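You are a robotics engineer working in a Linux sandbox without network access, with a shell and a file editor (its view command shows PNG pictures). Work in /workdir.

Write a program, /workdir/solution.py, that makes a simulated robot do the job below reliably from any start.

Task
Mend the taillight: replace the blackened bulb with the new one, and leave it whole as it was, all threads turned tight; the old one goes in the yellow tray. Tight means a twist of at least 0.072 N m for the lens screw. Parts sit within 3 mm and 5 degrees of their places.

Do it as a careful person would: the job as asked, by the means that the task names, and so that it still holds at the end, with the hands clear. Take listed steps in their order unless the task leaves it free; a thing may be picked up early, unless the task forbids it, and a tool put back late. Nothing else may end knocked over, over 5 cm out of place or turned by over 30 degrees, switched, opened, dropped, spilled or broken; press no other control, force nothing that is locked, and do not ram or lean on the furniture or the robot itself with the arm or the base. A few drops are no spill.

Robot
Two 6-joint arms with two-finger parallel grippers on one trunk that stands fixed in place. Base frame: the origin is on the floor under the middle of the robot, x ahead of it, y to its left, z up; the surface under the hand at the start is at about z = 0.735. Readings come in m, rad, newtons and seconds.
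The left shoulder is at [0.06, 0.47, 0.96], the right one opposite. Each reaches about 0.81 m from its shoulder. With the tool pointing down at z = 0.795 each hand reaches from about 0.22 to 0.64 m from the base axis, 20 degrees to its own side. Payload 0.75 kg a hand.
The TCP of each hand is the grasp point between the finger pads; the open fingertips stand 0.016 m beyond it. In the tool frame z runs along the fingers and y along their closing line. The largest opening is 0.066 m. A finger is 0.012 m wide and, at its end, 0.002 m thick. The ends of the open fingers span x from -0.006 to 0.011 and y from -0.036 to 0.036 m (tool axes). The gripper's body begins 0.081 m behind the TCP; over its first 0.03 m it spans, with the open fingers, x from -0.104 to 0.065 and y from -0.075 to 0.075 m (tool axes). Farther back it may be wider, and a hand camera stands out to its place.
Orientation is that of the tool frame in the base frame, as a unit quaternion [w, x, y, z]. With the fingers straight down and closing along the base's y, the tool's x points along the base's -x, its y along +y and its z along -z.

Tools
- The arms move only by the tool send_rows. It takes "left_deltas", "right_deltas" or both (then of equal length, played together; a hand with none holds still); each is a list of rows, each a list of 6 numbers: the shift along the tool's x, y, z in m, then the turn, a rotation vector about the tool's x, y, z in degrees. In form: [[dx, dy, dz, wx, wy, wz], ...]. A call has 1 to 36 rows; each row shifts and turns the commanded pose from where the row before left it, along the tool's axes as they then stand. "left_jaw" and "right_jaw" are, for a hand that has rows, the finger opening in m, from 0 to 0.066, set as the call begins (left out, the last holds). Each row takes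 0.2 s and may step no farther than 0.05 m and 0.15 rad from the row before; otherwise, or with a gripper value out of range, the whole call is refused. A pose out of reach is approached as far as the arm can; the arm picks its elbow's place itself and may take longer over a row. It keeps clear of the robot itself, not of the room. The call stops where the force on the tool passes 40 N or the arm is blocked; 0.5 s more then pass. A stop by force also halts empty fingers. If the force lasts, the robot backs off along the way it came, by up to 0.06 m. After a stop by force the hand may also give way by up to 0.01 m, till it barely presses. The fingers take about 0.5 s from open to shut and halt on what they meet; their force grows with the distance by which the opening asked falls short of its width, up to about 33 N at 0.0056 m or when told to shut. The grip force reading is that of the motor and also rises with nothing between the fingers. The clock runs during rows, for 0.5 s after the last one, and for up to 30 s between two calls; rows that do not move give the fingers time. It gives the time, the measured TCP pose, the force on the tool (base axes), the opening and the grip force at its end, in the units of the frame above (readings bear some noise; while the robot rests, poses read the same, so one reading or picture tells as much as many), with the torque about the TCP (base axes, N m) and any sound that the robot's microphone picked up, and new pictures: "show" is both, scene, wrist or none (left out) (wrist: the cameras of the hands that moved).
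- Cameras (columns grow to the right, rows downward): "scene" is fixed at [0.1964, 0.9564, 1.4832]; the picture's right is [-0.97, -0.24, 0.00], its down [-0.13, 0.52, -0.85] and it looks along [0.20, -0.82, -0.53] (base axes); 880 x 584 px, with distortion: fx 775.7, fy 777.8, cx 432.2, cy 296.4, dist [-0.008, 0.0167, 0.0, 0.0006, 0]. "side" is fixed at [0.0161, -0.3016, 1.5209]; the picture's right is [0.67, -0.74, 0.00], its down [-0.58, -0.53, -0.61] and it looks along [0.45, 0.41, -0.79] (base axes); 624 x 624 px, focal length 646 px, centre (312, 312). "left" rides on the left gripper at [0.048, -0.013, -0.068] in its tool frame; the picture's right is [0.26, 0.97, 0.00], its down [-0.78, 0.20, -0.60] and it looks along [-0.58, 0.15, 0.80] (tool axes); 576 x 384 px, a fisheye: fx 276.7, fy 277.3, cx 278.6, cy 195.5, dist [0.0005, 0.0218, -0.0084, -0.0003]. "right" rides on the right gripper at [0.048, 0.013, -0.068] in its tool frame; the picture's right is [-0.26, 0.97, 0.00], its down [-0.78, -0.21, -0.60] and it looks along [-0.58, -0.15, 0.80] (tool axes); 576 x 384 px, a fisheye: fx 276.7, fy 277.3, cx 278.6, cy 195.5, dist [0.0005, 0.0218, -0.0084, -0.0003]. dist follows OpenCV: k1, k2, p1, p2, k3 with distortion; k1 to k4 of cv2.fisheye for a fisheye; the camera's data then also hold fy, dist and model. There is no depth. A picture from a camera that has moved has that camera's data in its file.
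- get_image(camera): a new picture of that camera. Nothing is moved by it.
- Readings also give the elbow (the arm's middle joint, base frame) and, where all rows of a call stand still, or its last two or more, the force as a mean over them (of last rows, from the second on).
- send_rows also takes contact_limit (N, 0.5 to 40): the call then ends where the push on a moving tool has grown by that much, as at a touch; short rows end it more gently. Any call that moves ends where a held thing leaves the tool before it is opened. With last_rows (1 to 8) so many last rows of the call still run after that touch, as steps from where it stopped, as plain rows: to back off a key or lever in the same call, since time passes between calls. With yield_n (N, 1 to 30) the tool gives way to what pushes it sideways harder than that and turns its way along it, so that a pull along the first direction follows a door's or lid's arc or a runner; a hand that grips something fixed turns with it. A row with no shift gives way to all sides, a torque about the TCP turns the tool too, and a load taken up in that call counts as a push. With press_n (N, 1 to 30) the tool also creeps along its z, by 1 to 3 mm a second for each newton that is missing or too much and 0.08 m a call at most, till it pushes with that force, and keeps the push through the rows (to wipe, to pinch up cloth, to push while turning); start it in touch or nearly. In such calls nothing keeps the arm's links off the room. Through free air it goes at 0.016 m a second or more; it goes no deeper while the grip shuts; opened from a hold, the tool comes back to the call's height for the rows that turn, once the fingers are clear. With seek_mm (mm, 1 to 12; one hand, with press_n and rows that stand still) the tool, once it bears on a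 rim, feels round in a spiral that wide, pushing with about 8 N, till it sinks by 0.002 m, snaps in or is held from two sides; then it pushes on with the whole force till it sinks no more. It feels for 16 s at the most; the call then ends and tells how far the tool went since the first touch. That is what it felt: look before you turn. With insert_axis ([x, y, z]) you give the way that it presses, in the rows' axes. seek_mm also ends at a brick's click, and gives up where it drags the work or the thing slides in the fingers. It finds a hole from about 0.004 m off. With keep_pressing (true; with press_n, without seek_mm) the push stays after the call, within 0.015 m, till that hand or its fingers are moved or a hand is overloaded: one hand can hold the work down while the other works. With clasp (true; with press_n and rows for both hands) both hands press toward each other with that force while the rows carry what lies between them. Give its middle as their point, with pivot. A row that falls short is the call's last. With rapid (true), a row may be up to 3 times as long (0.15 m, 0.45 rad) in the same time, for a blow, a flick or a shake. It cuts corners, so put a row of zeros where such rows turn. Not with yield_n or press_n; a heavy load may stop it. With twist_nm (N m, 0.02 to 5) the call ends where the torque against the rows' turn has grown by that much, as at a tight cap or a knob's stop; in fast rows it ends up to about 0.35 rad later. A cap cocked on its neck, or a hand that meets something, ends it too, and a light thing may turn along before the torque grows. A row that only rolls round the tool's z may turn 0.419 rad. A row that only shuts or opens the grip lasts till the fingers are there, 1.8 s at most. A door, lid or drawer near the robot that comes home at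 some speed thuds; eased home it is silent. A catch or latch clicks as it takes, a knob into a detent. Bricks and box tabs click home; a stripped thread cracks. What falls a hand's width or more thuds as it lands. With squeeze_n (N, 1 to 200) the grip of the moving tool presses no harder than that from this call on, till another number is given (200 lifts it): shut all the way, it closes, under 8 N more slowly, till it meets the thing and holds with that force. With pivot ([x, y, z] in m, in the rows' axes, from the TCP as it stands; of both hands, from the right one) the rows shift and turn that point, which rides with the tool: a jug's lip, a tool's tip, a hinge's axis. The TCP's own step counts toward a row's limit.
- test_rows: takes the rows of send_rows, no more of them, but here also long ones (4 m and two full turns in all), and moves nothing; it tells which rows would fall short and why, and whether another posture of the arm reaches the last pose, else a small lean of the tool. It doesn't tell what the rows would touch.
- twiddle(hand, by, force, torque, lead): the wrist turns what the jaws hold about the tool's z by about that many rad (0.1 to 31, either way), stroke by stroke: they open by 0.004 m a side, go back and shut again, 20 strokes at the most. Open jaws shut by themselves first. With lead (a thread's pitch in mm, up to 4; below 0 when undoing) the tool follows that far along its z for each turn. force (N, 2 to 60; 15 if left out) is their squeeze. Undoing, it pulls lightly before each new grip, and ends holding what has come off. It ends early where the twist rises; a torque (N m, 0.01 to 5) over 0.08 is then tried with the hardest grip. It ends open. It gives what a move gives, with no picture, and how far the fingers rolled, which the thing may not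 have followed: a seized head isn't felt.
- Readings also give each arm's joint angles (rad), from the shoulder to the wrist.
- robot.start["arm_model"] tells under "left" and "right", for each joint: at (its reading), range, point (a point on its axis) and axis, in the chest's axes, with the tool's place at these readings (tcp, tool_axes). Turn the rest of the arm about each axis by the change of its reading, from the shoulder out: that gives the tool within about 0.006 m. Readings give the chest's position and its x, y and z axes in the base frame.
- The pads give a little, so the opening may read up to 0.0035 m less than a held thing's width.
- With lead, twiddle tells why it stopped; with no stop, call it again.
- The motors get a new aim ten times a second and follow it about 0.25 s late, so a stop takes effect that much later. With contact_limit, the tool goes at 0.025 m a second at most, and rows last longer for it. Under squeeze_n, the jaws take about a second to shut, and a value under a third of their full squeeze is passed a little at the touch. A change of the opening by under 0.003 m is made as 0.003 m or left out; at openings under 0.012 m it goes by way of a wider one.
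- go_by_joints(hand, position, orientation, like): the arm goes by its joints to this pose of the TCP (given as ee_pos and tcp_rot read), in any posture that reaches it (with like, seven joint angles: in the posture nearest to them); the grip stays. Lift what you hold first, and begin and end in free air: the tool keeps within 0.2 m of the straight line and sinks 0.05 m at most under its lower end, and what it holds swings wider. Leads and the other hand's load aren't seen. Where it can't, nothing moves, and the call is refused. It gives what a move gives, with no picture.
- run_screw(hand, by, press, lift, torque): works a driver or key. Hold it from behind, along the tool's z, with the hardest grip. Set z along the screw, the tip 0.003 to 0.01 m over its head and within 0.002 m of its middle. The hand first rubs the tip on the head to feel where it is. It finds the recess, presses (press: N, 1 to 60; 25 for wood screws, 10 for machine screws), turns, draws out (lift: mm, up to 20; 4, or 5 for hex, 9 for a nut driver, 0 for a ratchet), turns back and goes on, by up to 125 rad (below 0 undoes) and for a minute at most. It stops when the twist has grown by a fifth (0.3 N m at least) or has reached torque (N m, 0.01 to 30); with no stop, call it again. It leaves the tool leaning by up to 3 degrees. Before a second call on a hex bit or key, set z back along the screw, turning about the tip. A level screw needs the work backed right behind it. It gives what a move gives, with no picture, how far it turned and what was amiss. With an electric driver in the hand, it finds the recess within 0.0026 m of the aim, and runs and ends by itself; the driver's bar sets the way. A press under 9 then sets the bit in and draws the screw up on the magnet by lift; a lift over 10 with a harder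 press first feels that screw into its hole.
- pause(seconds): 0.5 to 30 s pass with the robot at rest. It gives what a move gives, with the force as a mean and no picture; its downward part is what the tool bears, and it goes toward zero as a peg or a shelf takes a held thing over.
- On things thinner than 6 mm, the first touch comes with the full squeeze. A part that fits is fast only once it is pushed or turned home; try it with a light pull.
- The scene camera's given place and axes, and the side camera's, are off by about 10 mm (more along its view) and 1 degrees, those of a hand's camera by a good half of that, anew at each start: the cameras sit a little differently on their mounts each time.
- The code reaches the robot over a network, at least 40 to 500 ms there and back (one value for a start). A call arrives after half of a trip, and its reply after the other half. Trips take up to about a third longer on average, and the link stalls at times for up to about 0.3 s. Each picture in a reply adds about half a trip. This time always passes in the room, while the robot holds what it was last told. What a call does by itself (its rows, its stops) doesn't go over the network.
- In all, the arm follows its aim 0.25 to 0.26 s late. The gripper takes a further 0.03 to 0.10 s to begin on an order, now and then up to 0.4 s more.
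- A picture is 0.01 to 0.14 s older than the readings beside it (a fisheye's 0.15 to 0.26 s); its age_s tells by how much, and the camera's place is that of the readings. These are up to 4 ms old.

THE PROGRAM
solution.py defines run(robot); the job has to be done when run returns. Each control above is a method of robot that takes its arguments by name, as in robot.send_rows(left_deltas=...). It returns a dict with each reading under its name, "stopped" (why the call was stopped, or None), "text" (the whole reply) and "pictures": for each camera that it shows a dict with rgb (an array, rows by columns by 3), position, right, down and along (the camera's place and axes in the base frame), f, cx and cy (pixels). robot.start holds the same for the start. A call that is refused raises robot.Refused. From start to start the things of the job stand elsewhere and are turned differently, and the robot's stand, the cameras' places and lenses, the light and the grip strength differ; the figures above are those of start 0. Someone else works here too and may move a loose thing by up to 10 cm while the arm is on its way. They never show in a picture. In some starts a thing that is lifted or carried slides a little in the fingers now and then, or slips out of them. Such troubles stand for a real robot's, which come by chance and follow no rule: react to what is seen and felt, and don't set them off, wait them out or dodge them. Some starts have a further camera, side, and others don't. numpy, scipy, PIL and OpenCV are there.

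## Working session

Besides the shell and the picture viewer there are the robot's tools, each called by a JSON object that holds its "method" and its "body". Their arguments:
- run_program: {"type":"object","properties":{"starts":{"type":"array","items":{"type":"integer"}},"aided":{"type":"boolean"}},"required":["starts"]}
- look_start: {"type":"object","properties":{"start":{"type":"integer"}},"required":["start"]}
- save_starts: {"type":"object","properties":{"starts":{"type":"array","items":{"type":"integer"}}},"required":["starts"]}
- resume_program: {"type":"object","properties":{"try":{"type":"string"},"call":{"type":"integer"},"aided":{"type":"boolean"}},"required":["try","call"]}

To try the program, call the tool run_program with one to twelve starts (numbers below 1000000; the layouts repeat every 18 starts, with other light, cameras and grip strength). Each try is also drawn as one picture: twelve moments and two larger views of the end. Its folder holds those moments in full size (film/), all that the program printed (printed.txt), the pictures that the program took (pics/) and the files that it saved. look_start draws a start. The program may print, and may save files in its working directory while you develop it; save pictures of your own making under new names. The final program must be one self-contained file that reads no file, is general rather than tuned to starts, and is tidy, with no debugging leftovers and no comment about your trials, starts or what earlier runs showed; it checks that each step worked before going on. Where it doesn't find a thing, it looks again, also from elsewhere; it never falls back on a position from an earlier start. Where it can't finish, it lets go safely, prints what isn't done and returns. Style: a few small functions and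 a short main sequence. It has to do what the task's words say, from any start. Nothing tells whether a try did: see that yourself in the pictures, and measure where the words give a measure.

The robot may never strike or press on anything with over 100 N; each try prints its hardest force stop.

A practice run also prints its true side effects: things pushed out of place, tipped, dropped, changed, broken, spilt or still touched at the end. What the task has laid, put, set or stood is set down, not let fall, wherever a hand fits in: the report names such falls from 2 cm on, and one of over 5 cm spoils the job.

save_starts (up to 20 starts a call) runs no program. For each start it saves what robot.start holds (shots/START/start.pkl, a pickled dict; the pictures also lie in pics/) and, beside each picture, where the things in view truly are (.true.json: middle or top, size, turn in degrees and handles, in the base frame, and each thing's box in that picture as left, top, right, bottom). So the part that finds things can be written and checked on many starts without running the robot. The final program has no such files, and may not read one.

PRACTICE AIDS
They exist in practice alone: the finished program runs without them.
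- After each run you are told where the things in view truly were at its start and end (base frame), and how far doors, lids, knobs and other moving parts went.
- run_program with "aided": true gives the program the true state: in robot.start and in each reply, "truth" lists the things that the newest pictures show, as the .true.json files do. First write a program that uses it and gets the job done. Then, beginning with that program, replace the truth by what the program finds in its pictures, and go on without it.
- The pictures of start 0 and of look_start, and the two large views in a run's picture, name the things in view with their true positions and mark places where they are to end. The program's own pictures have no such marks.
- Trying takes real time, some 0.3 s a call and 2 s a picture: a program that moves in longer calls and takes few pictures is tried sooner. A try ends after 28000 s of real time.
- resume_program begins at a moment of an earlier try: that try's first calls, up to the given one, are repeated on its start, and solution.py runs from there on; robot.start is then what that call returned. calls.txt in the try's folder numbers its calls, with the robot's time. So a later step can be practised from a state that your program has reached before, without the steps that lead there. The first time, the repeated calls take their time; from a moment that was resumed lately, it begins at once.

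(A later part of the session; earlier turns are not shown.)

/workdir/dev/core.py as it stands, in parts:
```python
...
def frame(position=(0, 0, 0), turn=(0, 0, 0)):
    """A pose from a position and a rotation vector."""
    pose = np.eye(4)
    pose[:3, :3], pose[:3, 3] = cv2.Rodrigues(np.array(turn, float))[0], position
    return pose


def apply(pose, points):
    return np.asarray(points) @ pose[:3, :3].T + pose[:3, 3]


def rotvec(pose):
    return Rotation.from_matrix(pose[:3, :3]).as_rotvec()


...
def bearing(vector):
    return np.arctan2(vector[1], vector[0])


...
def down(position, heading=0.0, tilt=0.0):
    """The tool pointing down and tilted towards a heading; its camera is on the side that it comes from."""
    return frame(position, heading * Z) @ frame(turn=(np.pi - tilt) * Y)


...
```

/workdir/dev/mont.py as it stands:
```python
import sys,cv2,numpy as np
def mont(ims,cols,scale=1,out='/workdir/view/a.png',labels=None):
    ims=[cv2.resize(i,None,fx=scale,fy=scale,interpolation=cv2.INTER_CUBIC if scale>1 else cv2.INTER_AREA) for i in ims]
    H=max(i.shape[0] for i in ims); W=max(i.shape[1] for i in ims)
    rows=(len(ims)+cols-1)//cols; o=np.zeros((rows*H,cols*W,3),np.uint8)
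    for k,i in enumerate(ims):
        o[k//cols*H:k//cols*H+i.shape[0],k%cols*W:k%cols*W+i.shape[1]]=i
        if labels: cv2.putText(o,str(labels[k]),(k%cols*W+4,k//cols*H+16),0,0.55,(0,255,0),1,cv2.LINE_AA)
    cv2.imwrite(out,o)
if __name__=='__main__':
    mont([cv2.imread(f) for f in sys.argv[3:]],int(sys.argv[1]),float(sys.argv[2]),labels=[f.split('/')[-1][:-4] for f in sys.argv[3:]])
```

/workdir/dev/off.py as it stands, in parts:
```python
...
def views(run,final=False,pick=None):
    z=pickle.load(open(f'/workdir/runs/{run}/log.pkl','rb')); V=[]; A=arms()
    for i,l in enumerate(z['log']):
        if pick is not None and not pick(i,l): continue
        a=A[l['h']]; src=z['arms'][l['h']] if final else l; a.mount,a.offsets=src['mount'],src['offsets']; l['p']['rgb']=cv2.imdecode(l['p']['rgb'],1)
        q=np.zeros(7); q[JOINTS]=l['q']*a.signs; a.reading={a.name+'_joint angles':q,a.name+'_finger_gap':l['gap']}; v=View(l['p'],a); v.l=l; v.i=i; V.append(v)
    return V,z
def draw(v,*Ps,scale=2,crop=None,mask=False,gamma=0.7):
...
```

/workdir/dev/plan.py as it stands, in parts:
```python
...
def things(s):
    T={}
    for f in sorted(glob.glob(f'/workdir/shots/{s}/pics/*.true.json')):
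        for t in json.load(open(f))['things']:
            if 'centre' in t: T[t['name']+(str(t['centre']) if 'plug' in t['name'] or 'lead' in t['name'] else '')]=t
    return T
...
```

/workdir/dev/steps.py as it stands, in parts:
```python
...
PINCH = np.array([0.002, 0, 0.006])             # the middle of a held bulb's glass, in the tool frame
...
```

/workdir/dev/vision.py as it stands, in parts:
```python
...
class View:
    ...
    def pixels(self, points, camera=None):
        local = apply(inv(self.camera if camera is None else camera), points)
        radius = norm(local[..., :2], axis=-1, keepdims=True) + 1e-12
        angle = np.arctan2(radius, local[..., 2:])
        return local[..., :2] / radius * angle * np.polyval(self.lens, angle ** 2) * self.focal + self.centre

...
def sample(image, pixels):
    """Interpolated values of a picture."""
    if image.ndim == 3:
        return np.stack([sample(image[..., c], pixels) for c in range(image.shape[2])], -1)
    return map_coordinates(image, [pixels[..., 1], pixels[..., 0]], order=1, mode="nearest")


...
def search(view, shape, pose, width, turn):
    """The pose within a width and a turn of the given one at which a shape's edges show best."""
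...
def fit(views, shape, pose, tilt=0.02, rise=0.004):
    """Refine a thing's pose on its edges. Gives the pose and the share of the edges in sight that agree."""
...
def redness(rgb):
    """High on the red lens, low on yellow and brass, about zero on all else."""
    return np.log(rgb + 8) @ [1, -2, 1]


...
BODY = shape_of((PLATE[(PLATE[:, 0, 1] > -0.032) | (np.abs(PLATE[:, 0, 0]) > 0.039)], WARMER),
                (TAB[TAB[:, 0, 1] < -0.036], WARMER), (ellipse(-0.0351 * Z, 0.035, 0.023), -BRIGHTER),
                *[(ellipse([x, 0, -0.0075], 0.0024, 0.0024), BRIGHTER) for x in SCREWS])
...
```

View /workdir/view/a.png

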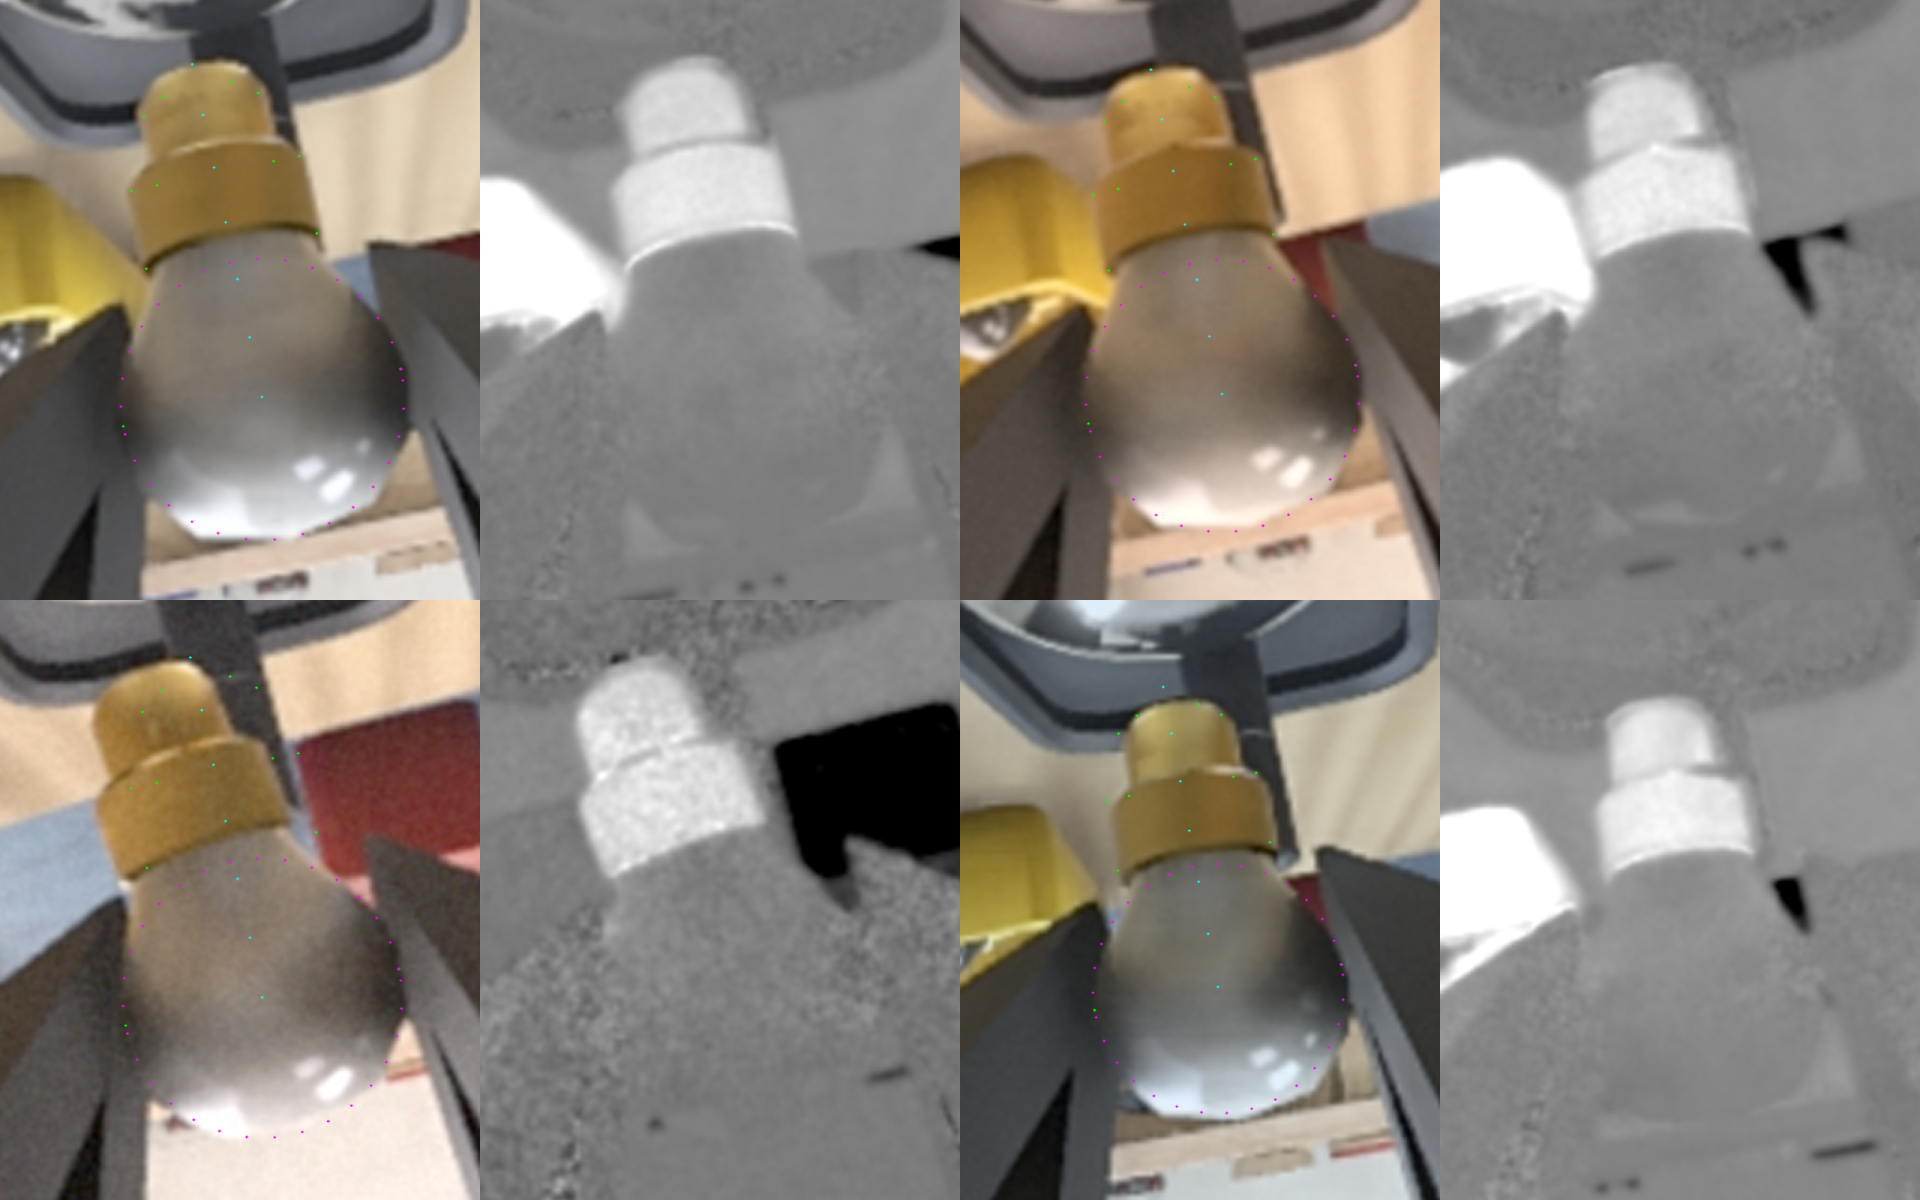

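```bash
cd /workdir/dev; cat > q4.py <<'E'
from off import *
def straightened(view, bulb):
    """The pose of a held bulb, leant sideways about its glass to where its brass shows."""
    bulb = bulb @ frame(turn=bearing(apply(inv(bulb), view.camera[:3, 3])) * Z)
    rim = np.array([[0, side * radius, along] for side in (-1, 1)
                    for radius, along in zip([0.0072] * 4 + [0.005] * 4, np.r_[0.0135:0.018:4j, 0.0215:0.025:4j])])
    red = np.clip(redness(view.rgb), -0.4, 0)
    def outlined(pose):
        return sum(sample(red, view.pixels(apply(pose, rim * [1, 1 + k, 1]))).sum() * np.sign(k) for k in (-0.2,-0.1, 0.1,0.2))
    leans=np.arange(-0.3, 0.301, 0.005); sc=[outlined(bulb @ frame(turn=lean * X)) for lean in leans]
    print(np.degrees(leans[np.argmax(sc)]).round(1),max(sc)/32)
    return max((bulb @ frame(turn=lean * X) for lean in leans), key=outlined),rim
ims=[]
for s in (108,100,103,109):
    V,z=views(f'051_start{s}',pick=lambda i,l:l['tag'][0]=='fit_bulb'); v=V[0]
    b=down(apply(v.tool,PINCH)); b2,rim=straightened(v,b); held=inv(v.tool)@b2
    for v in V[1::2][:5]:
        body=v.l['light']; f,share=fit([v],BODY,search(v,BODY,body,0.004,0.035),0.004,0.002)
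        t={x['name']:x for x in v.l['truth']}; o=t.get('taillight body')
        print(s,round(v.l['t']),'share %.2f'%share,((f-body)[:3,3]*1e3).round(1),np.degrees(rotvec(inv(body)@f)).round(1),o and (o['centre'],o['yaw']),'tip-socket',((apply(v.tool@held,0.025*Z)-f[:3,3])[:2]*1e3).round(1),((apply(v.tool@held,0.025*Z)-body[:3,3])[:2]*1e3).round(1))
        if v is V[1]: ims.append(draw(v,apply(body,BODY[0][:,0]),apply(f,BODY[0][:,0]),apply(v.tool@held,rim),scale=2)[:600,150:1050])
mont(ims,2)
E
python3 q4.py
```

```text
-0.6 0.28738341243486765
108 875 share 0.65 [-0.7 -0.5  0.2] [ 0.2 -0.2 -0. ] ([0.36, 0.028, 0.767], 90.0) tip-socket [ 0.6 -0.8] [-0.1 -1.2]
108 891 share 0.37 [-0.4  1.1  2.6] [-0.  -0.1  0.1] ([0.358, 0.022, 0.767], 90.0) tip-socket [ -2.1 -11.3] [ -2.6 -10.2]
-0.3 0.1998343618623149
100 853 share 0.58 [-0.4 -1.5 -0.1] [-0.5 -0.1 -0.3] ([0.3, 0.05, 0.767], 89.0) tip-socket [0.4 0.9] [-0.  -0.6]
100 872 share 0.47 [0.7 1.3 0.2] [-0.5  0.1 -0.3] ([0.3, 0.051, 0.767], 89.0) tip-socket [-1.9 -1.1] [-1.2  0.1]
100 880 share 0.50 [-0.9 -1.1  1.1] [-0.6  0.  -0.6] ([0.298, 0.05, 0.767], 89.0) tip-socket [0.3 0. ] [-0.5 -1.1]
100 891 share 0.62 [-1.  -0.6 -0. ] [-0.6 -0.1 -0.3] ([0.299, 0.051, 0.767], 89.0) tip-socket [ 1.9 -0. ] [ 0.9 -0.6]
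100 900 share 0.57 [-1.5 -0.8 -0.2] [-0.7 -0.1 -0.2] ([0.299, 0.05, 0.767], 89.0) tip-socket [-0.4  0.8] [-1.9  0. ]
9.5 0.33122155682533494
103 816 share 0.54 [0.3 1.4 1.2] [-1.4  0.2 -1.1] ([0.359, 0.09, 0.767], 92.0) tip-socket [ 4.5 -2. ] [ 4.8 -0.6]
103 835 share 0.47 [ 1.9 -1.7  1.2] [-0.4 -0.1 -1.2] ([0.359, 0.09, 0.767], 92.0) tip-socket [1.1 2.4] [3.1 0.7]
103 848 share 0.65 [-1.6 -1.5  1. ] [-1.9 -0.3 -2.8] ([0.357, 0.088, 0.767], 90.0) tip-socket [ 5.8 -1.1] [ 4.2 -2.6]
103 860 share 0.57 [-1.8 -1.   0.4] [-1.4  0.2 -2.8] ([0.357, 0.088, 0.767], 90.0) tip-socket [7.6 0.5] [ 5.8 -0.5]
103 869 share 0.59 [-2.3 -2.6  0.5] [-1.8  0.  -2.8] ([0.357, 0.087, 0.767], 90.0) tip-socket [4.2 2.7] [1.9 0. ]
-1.7 0.2866001156100636
109 775 share 0.55 [-0.3  0.8  0.1] [0.1 0.2 0. ] ([0.353, 0.052, 0.767], 98.0) tip-socket [-0.1 -3.5] [-0.4 -2.8]
```

View /workdir/view/a.png

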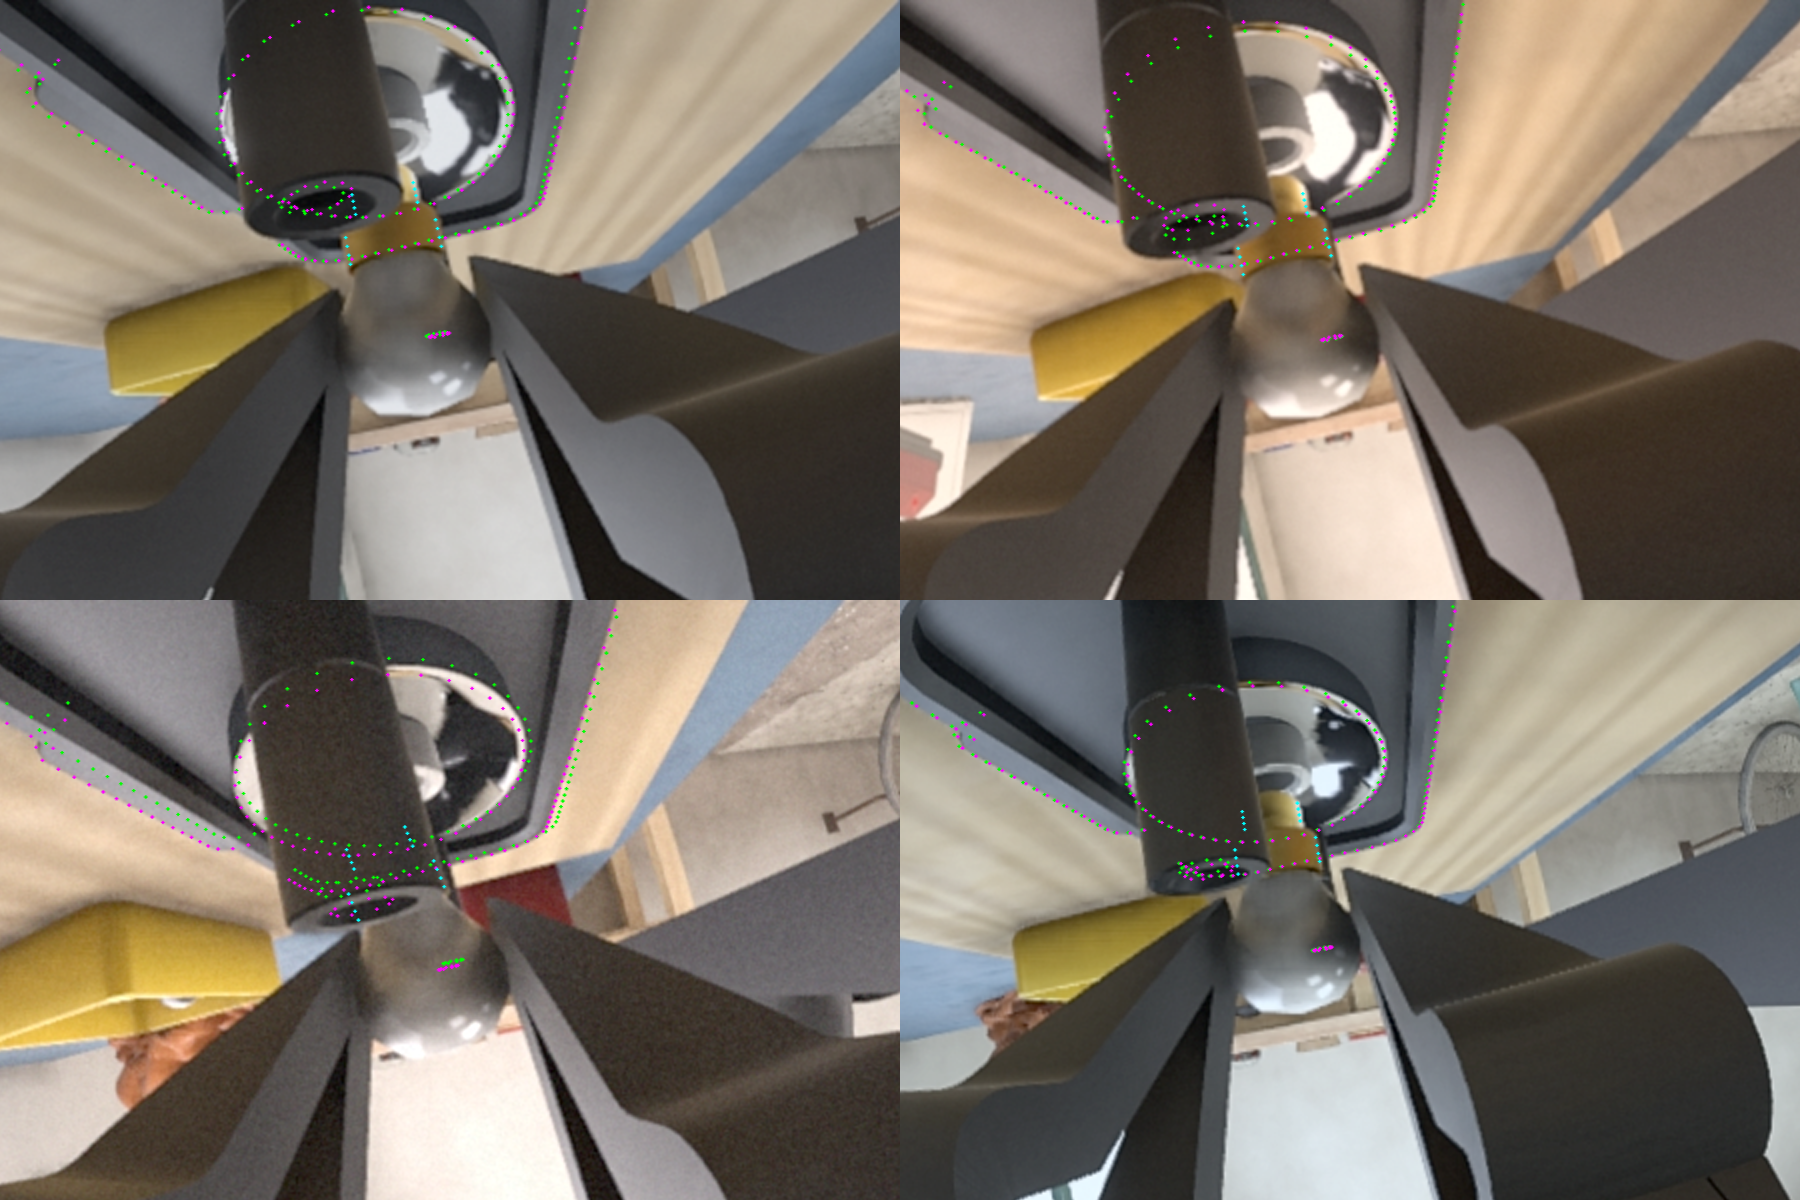

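```bash
cd /workdir; grep -hE "^pull|pop" runs/051_start*/printed.txt runs/047_start*/printed.txt runs/048_start*/printed.txt| cut -c1-120; sed -n '/== discard/,/== fit/p' runs/051_start103/printed.txt | cut -c1-150
```

```text
[ 736.9 heard: pop ]
pull 8 [ 2.8591 -6.8699 10.6115] [ 0.8  1.2 -4.4] 0.0216 [-0.6  0.7 20.8]
pull 12 [  5.0972 -13.2062  23.8831] [-0.1 -0.6 -4. ] 0.0216 [-0.9  3.1 30. ]
[ 674.1 heard: pop ]
pull 8 [ 2.2941 -5.3071 12.5726] [ 1.3 -0.3 -4.5] 0.0216 [-2.3 -0.3 19.2]
pull 12 [  5.682  -10.8531  24.041 ] [-0.4 -0.1 -5.1] 0.0216 [ 1.1 -0.4 26.4]
[ 758.3 heard: pop ]
pull 8 [ 4.1683 -6.6963 15.4022] [ 0.7 -1.7 -3.9] 0.0216 [ 2.   2.8 19.2]
pull 12 [  5.7322 -12.2764  27.8943] [ 0.  -1.6 -4.5] 0.0216 [ 1.4  2.8 26.9]
[ 657.6 heard: pop ]
pull 8 [ 4.3192 -5.9351 14.5604] [ 1.  -0.5 -4.9] 0.0217 [-1.  -0.5 19.6]
pull 12 [  7.0588 -12.76    27.2758] [ 0.9  0.2 -4.5] 0.0217 [ 0.   0.2 26.4]
== discard_bulb 623.1
body left 0.7235 [0.3472 0.0891 0.7938] 90.9509 [0.5366 0.1041]
socket [0.2291 0.1784]
body right 0.8673 [0.3468 0.0884 0.7943] 93.8224 [-0.5755 -0.2442]
take left 0.0216
[ 674.1 heard: pop ]
pull 8 [ 2.2941 -5.3071 12.5726] [ 1.3 -0.3 -4.5] 0.0216 [-2.3 -0.3 19.2]
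pull 12 [  5.682  -10.8531  24.041 ] [-0.4 -0.1 -5.1] 0.0216 [ 1.1 -0.4 26.4]
tray [0.464  0.1831 0.749 ] (array([0.4497, 0.1965, 0.749 ]), np.False_)
tray [0.4497 0.1965 0.749 ] (array([0.4398, 0.203 , 0.749 ]), np.False_)
set [-0.0503 -0.0235  1.6261] 0.0216
in tray [0.7432 0.6866]
== fit_bulb 730.5
```

```bash
cd /workdir/dev; cat plan.py | head -12; cat > q5.py <<'E'
from plan import things
for s in range(18):
    T=things(s)
    print(s,[(n[:14],[round(x,2) for x in t['centre']],[round(x,2) for x in t['size']]) for n,t in T.items() if 'centre' in t and not any(k in n for k in('lens','bulb','body','screwdriver'))] if s in(0,1) else [(n[:10],[round(x,2) for x in t['centre']]) for n,t in T.items() if 'centre' in t and not any(k in n for k in('lens','bulb','body','screwdriver'))])
E
python3 q5.py | cut -c1-330; python3 mont.py 3 0.7 ../shots/{0,3,5,8,11,14}/pics/000_scene.png
```

```text
import json,glob,cv2,numpy as np
from mont import mont
def things(s):
    T={}
    for f in sorted(glob.glob(f'/workdir/shots/{s}/pics/*.true.json')):
        for t in json.load(open(f))['things']:
            if 'centre' in t: T[t['name']+(str(t['centre']) if 'plug' in t['name'] or 'lead' in t['name'] else '')]=t
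    return T
if __name__=='__main__':
  I=[]
  for s in range(18):
    im=np.full((250,400,3),255,np.uint8); px=lambda p:np.int32(np.c_[(0.45-np.array(p)[...,1].ravel())*450,(0.66-np.array(p)[...,0].ravel())*450])Traceback (most recent call last):
  File "/workdir/dev/q5.py", line 4, in <module>
    print(s,[(n[:14],[round(x,2) for x in t['centre']],[round(x,2) for x in t['size']]) for n,t in T.items() if 'centre' in t and not any(k in n for k in('lens','bulb','body','screwdriver'))] if s in(0,1) else [(n[:10],[round(x,2) for x in t['centre']]) for n,t in T.items() if 'centre' in t and not any(k in n for k in('lens','bulb','body','screwdriver'))])
                                                                            ~^^^^^^^^
KeyError: 'size'
```

View /workdir/view/a.png

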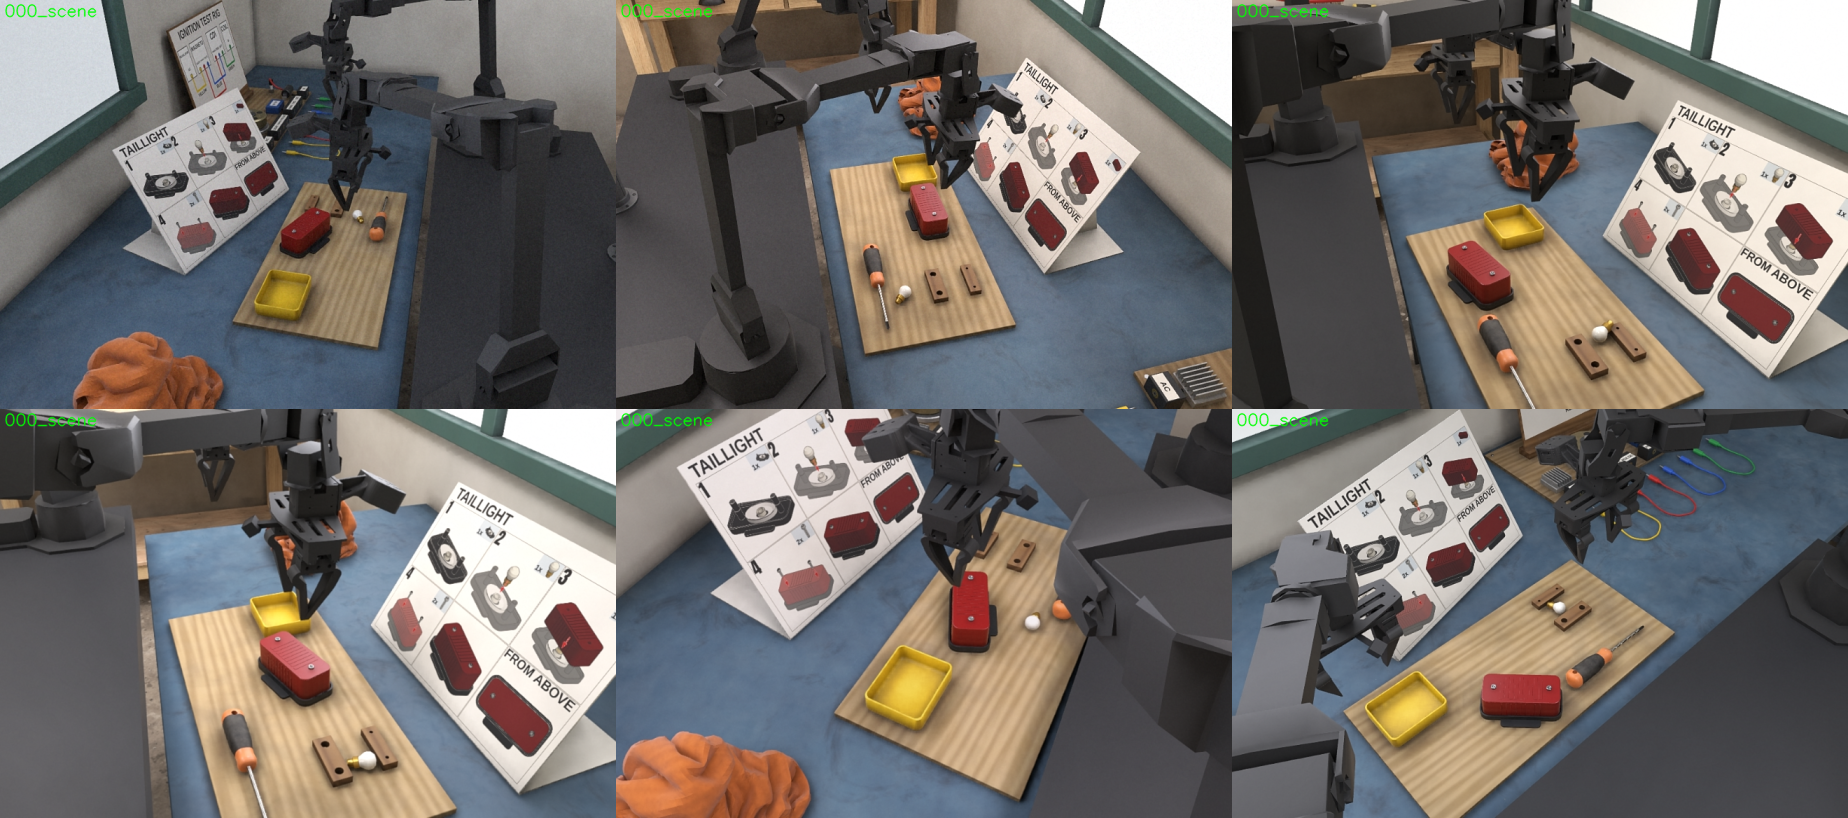

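```bash
cd /workdir/dev; cat > q5.py <<'E'
from plan import things
for s in range(18):
    T=things(s)
    print(s,[(n[:12],[round(x,2) for x in t['centre']],t.get('size'),t.get('yaw')) for n,t in T.items() if 'centre' in t and (t['centre'][1]>0.3 or 'parts board' in n)])
E
python3 q5.py | cut -c1-230; grep -h "^lens left" ../runs/051*/printed.txt | awk '$5>0.25' | cut -c1-60
```

```text
0 [('taillight pa', [0.38, -0.03, 0.75], [0.56, 0.28, 0.022], -90.0)]
1 [('taillight pa', [0.36, 0.02, 0.75], [0.56, 0.28, 0.022], -90.0), ('orange work ', [0.59, 0.49, 0.78], None, None)]
2 [('taillight pa', [0.34, 0.02, 0.75], [0.56, 0.28, 0.022], -90.0)]
3 [('taillight pa', [0.38, -0.15, 0.75], [0.56, 0.28, 0.022], -91.0), ('orange work ', [0.59, 0.34, 0.78], None, None)]
4 [('taillight pa', [0.35, -0.07, 0.75], [0.56, 0.28, 0.022], -90.0)]
5 [('taillight pa', [0.39, -0.1, 0.75], [0.56, 0.28, 0.022], -84.0), ('orange work ', [0.59, 0.4, 0.78], None, None)]
6 [('taillight pa', [0.34, -0.06, 0.75], [0.56, 0.28, 0.022], -85.0)]
7 [('taillight pa', [0.38, -0.07, 0.75], [0.56, 0.28, 0.022], -86.0)]
8 [('taillight pa', [0.38, -0.06, 0.75], [0.56, 0.28, 0.022], -86.0)]
9 [('taillight pa', [0.33, -0.09, 0.75], [0.56, 0.28, 0.022], -90.0)]
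10 [('taillight pa', [0.32, 0.0, 0.75], [0.56, 0.28, 0.022], -88.0)]
11 [('taillight pa', [0.32, -0.04, 0.75], [0.56, 0.28, 0.022], -93.0), ('orange work ', [0.54, 0.45, 0.78], None, None)]
12 [('taillight pa', [0.38, -0.11, 0.75], [0.56, 0.28, 0.022], -89.0)]
13 [('taillight pa', [0.43, -0.02, 0.75], [0.56, 0.28, 0.022], -84.0)]
14 [('taillight pa', [0.39, 0.02, 0.75], [0.56, 0.28, 0.022], -89.0), ('orange work ', [0.59, 0.55, 0.78], None, None)]
15 [('taillight pa', [0.34, 0.0, 0.75], [0.56, 0.28, 0.022], -96.0), ('orange work ', [0.54, 0.49, 0.78], None, None)]
16 [('taillight pa', [0.38, -0.09, 0.75], [0.56, 0.28, 0.022], -86.0)]
17 [('taillight pa', [0.43, -0.12, 0.75], [0.56, 0.28, 0.022], -90.0)]
lens left 0.3416 [0.3033 0.3777 0.7774] -89.7217 [-0.268   0
lens left 0.805 [0.303  0.3772 0.7771] -89.788 [-0.1391  0.1
lens left 0.8385 [0.3034 0.3772 0.7772] -89.6849 [0.0323 0.0
lens left 0.7616 [0.3054 0.3508 0.7763] -89.727 [0.4988 0.54
lens left 0.8986 [0.3049 0.3505 0.7759] -89.5851 [ 0.5826 -0
lens left 0.8456 [ 0.3197 -0.0468  0.7934] -89.9306 [0.1574 
lens left 0.7785 [ 0.3195 -0.0461  0.7938] -90.3266 [0.283  
lens left 0.7877 [ 0.3191 -0.0449  0.7937] -90.2545 [0.6733 
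lens left 0.7027 [ 0.3199 -0.0445  0.794 ] 90.1141 [ 0.1445 
lens left 0.5733 [ 0.3212 -0.044   0.794 ] 88.6243 [ 0.4807 
lens left 0.8054 [ 0.3209 -0.0429  0.7933] -91.8141 [0.1346 
lens left 0.731 [ 0.3215 -0.0424  0.7968] 88.437 [ 3.5251 -1
lens left 0.8889 [0.3404 0.3777 0.7848] -90.0066 [1.4625 0.3
lens left 0.7055 [0.339  0.3797 0.7876] 87.1561 [0.2527 6.19
lens left 0.8511 [ 0.3205 -0.0429  0.7933] -91.5275 [0.3355 
lens left 0.619 [ 0.3233 -0.0413  0.7941] -93.0458 [ 1.9993 
lens left 0.931 [0.341  0.3754 0.7846] -89.6785 [0.9922 0.23
lens left 0.9524 [0.3408 0.3754 0.7846] -89.8486 [0.7572 0.4
lens left 0.8511 [ 0.3206 -0.0408  0.7934] 90.0787 [0.3843 0
lens left 0.8188 [ 0.3164 -0.0369  0.7933] 89.7068 [-0.169  
lens left 0.8235 [0.3068 0.3851 0.7873] -91.5125 [-6.7308 -0
lens left 0.8424 [0.3026 0.3482 0.7765] -90.2023 [0.5621 0.5
lens left 0.816 [0.3025 0.348  0.7784] -90.4014 [2.5222 1.66
lens left 0.9367 [0.3069 0.4037 0.7778] -89.906 [-0.363  -0.
lens left 0.5101 [0.3066 0.4037 0.7776] -89.4796 [-0.1926 -0
lens left 0.9932 [0.3067 0.4038 0.7778] -89.7981 [ 0.0345 -0
```

```bash
cd /workdir; ls runs/051_start109; grep -n -i "twist" runs/051_start109/calls.txt | head -3 | cut -c1-400; grep -rhoE "stopped in row [0-9]+ \([a-z]+ hand\): .{0,90}" runs/*/printed.txt | sed -E 's/row [0-9]+ \([a-z]+ hand\)//; s/[0-9.]+/N/g' | sort | uniq -c | sort -rn | head; grep -rhE "^\[ [0-9.]+ heard" runs/*/printed.txt | awk '{$2="";print}' | sort | uniq -c
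```

```text
calls.txt
film
film.png
log.pkl
pics
printed.txt
solution.py
      5 stopped in : the held thing left the tool; the commanded pose is now the measured one
      5 stopped in : the held
      3 stopped in : the held thing lef! -N! -N -N -N G N
      3 stopped in : the held thing lef! -N -N -N -N G N
      2 stopped in : the held thing lef! -N G N
      2 stopped in : the held thing lef! -N -N -N G N
      2 stopped in : the force on the tool passed its limit at N N (the readings are from after the stop); the
      1 stopped in : the torque grew by the amount asked; the commanded pose is now the measured one ['stopped 
      1 stopped in : the held thing lef! N:-N! N:-N! N:-N! N:-NS N:-NS N:-N G N
      1 stopped in : the held thing lef! N! N N N G N
      4 [  heard: pop ]
      3 [  heard: snap ]
```

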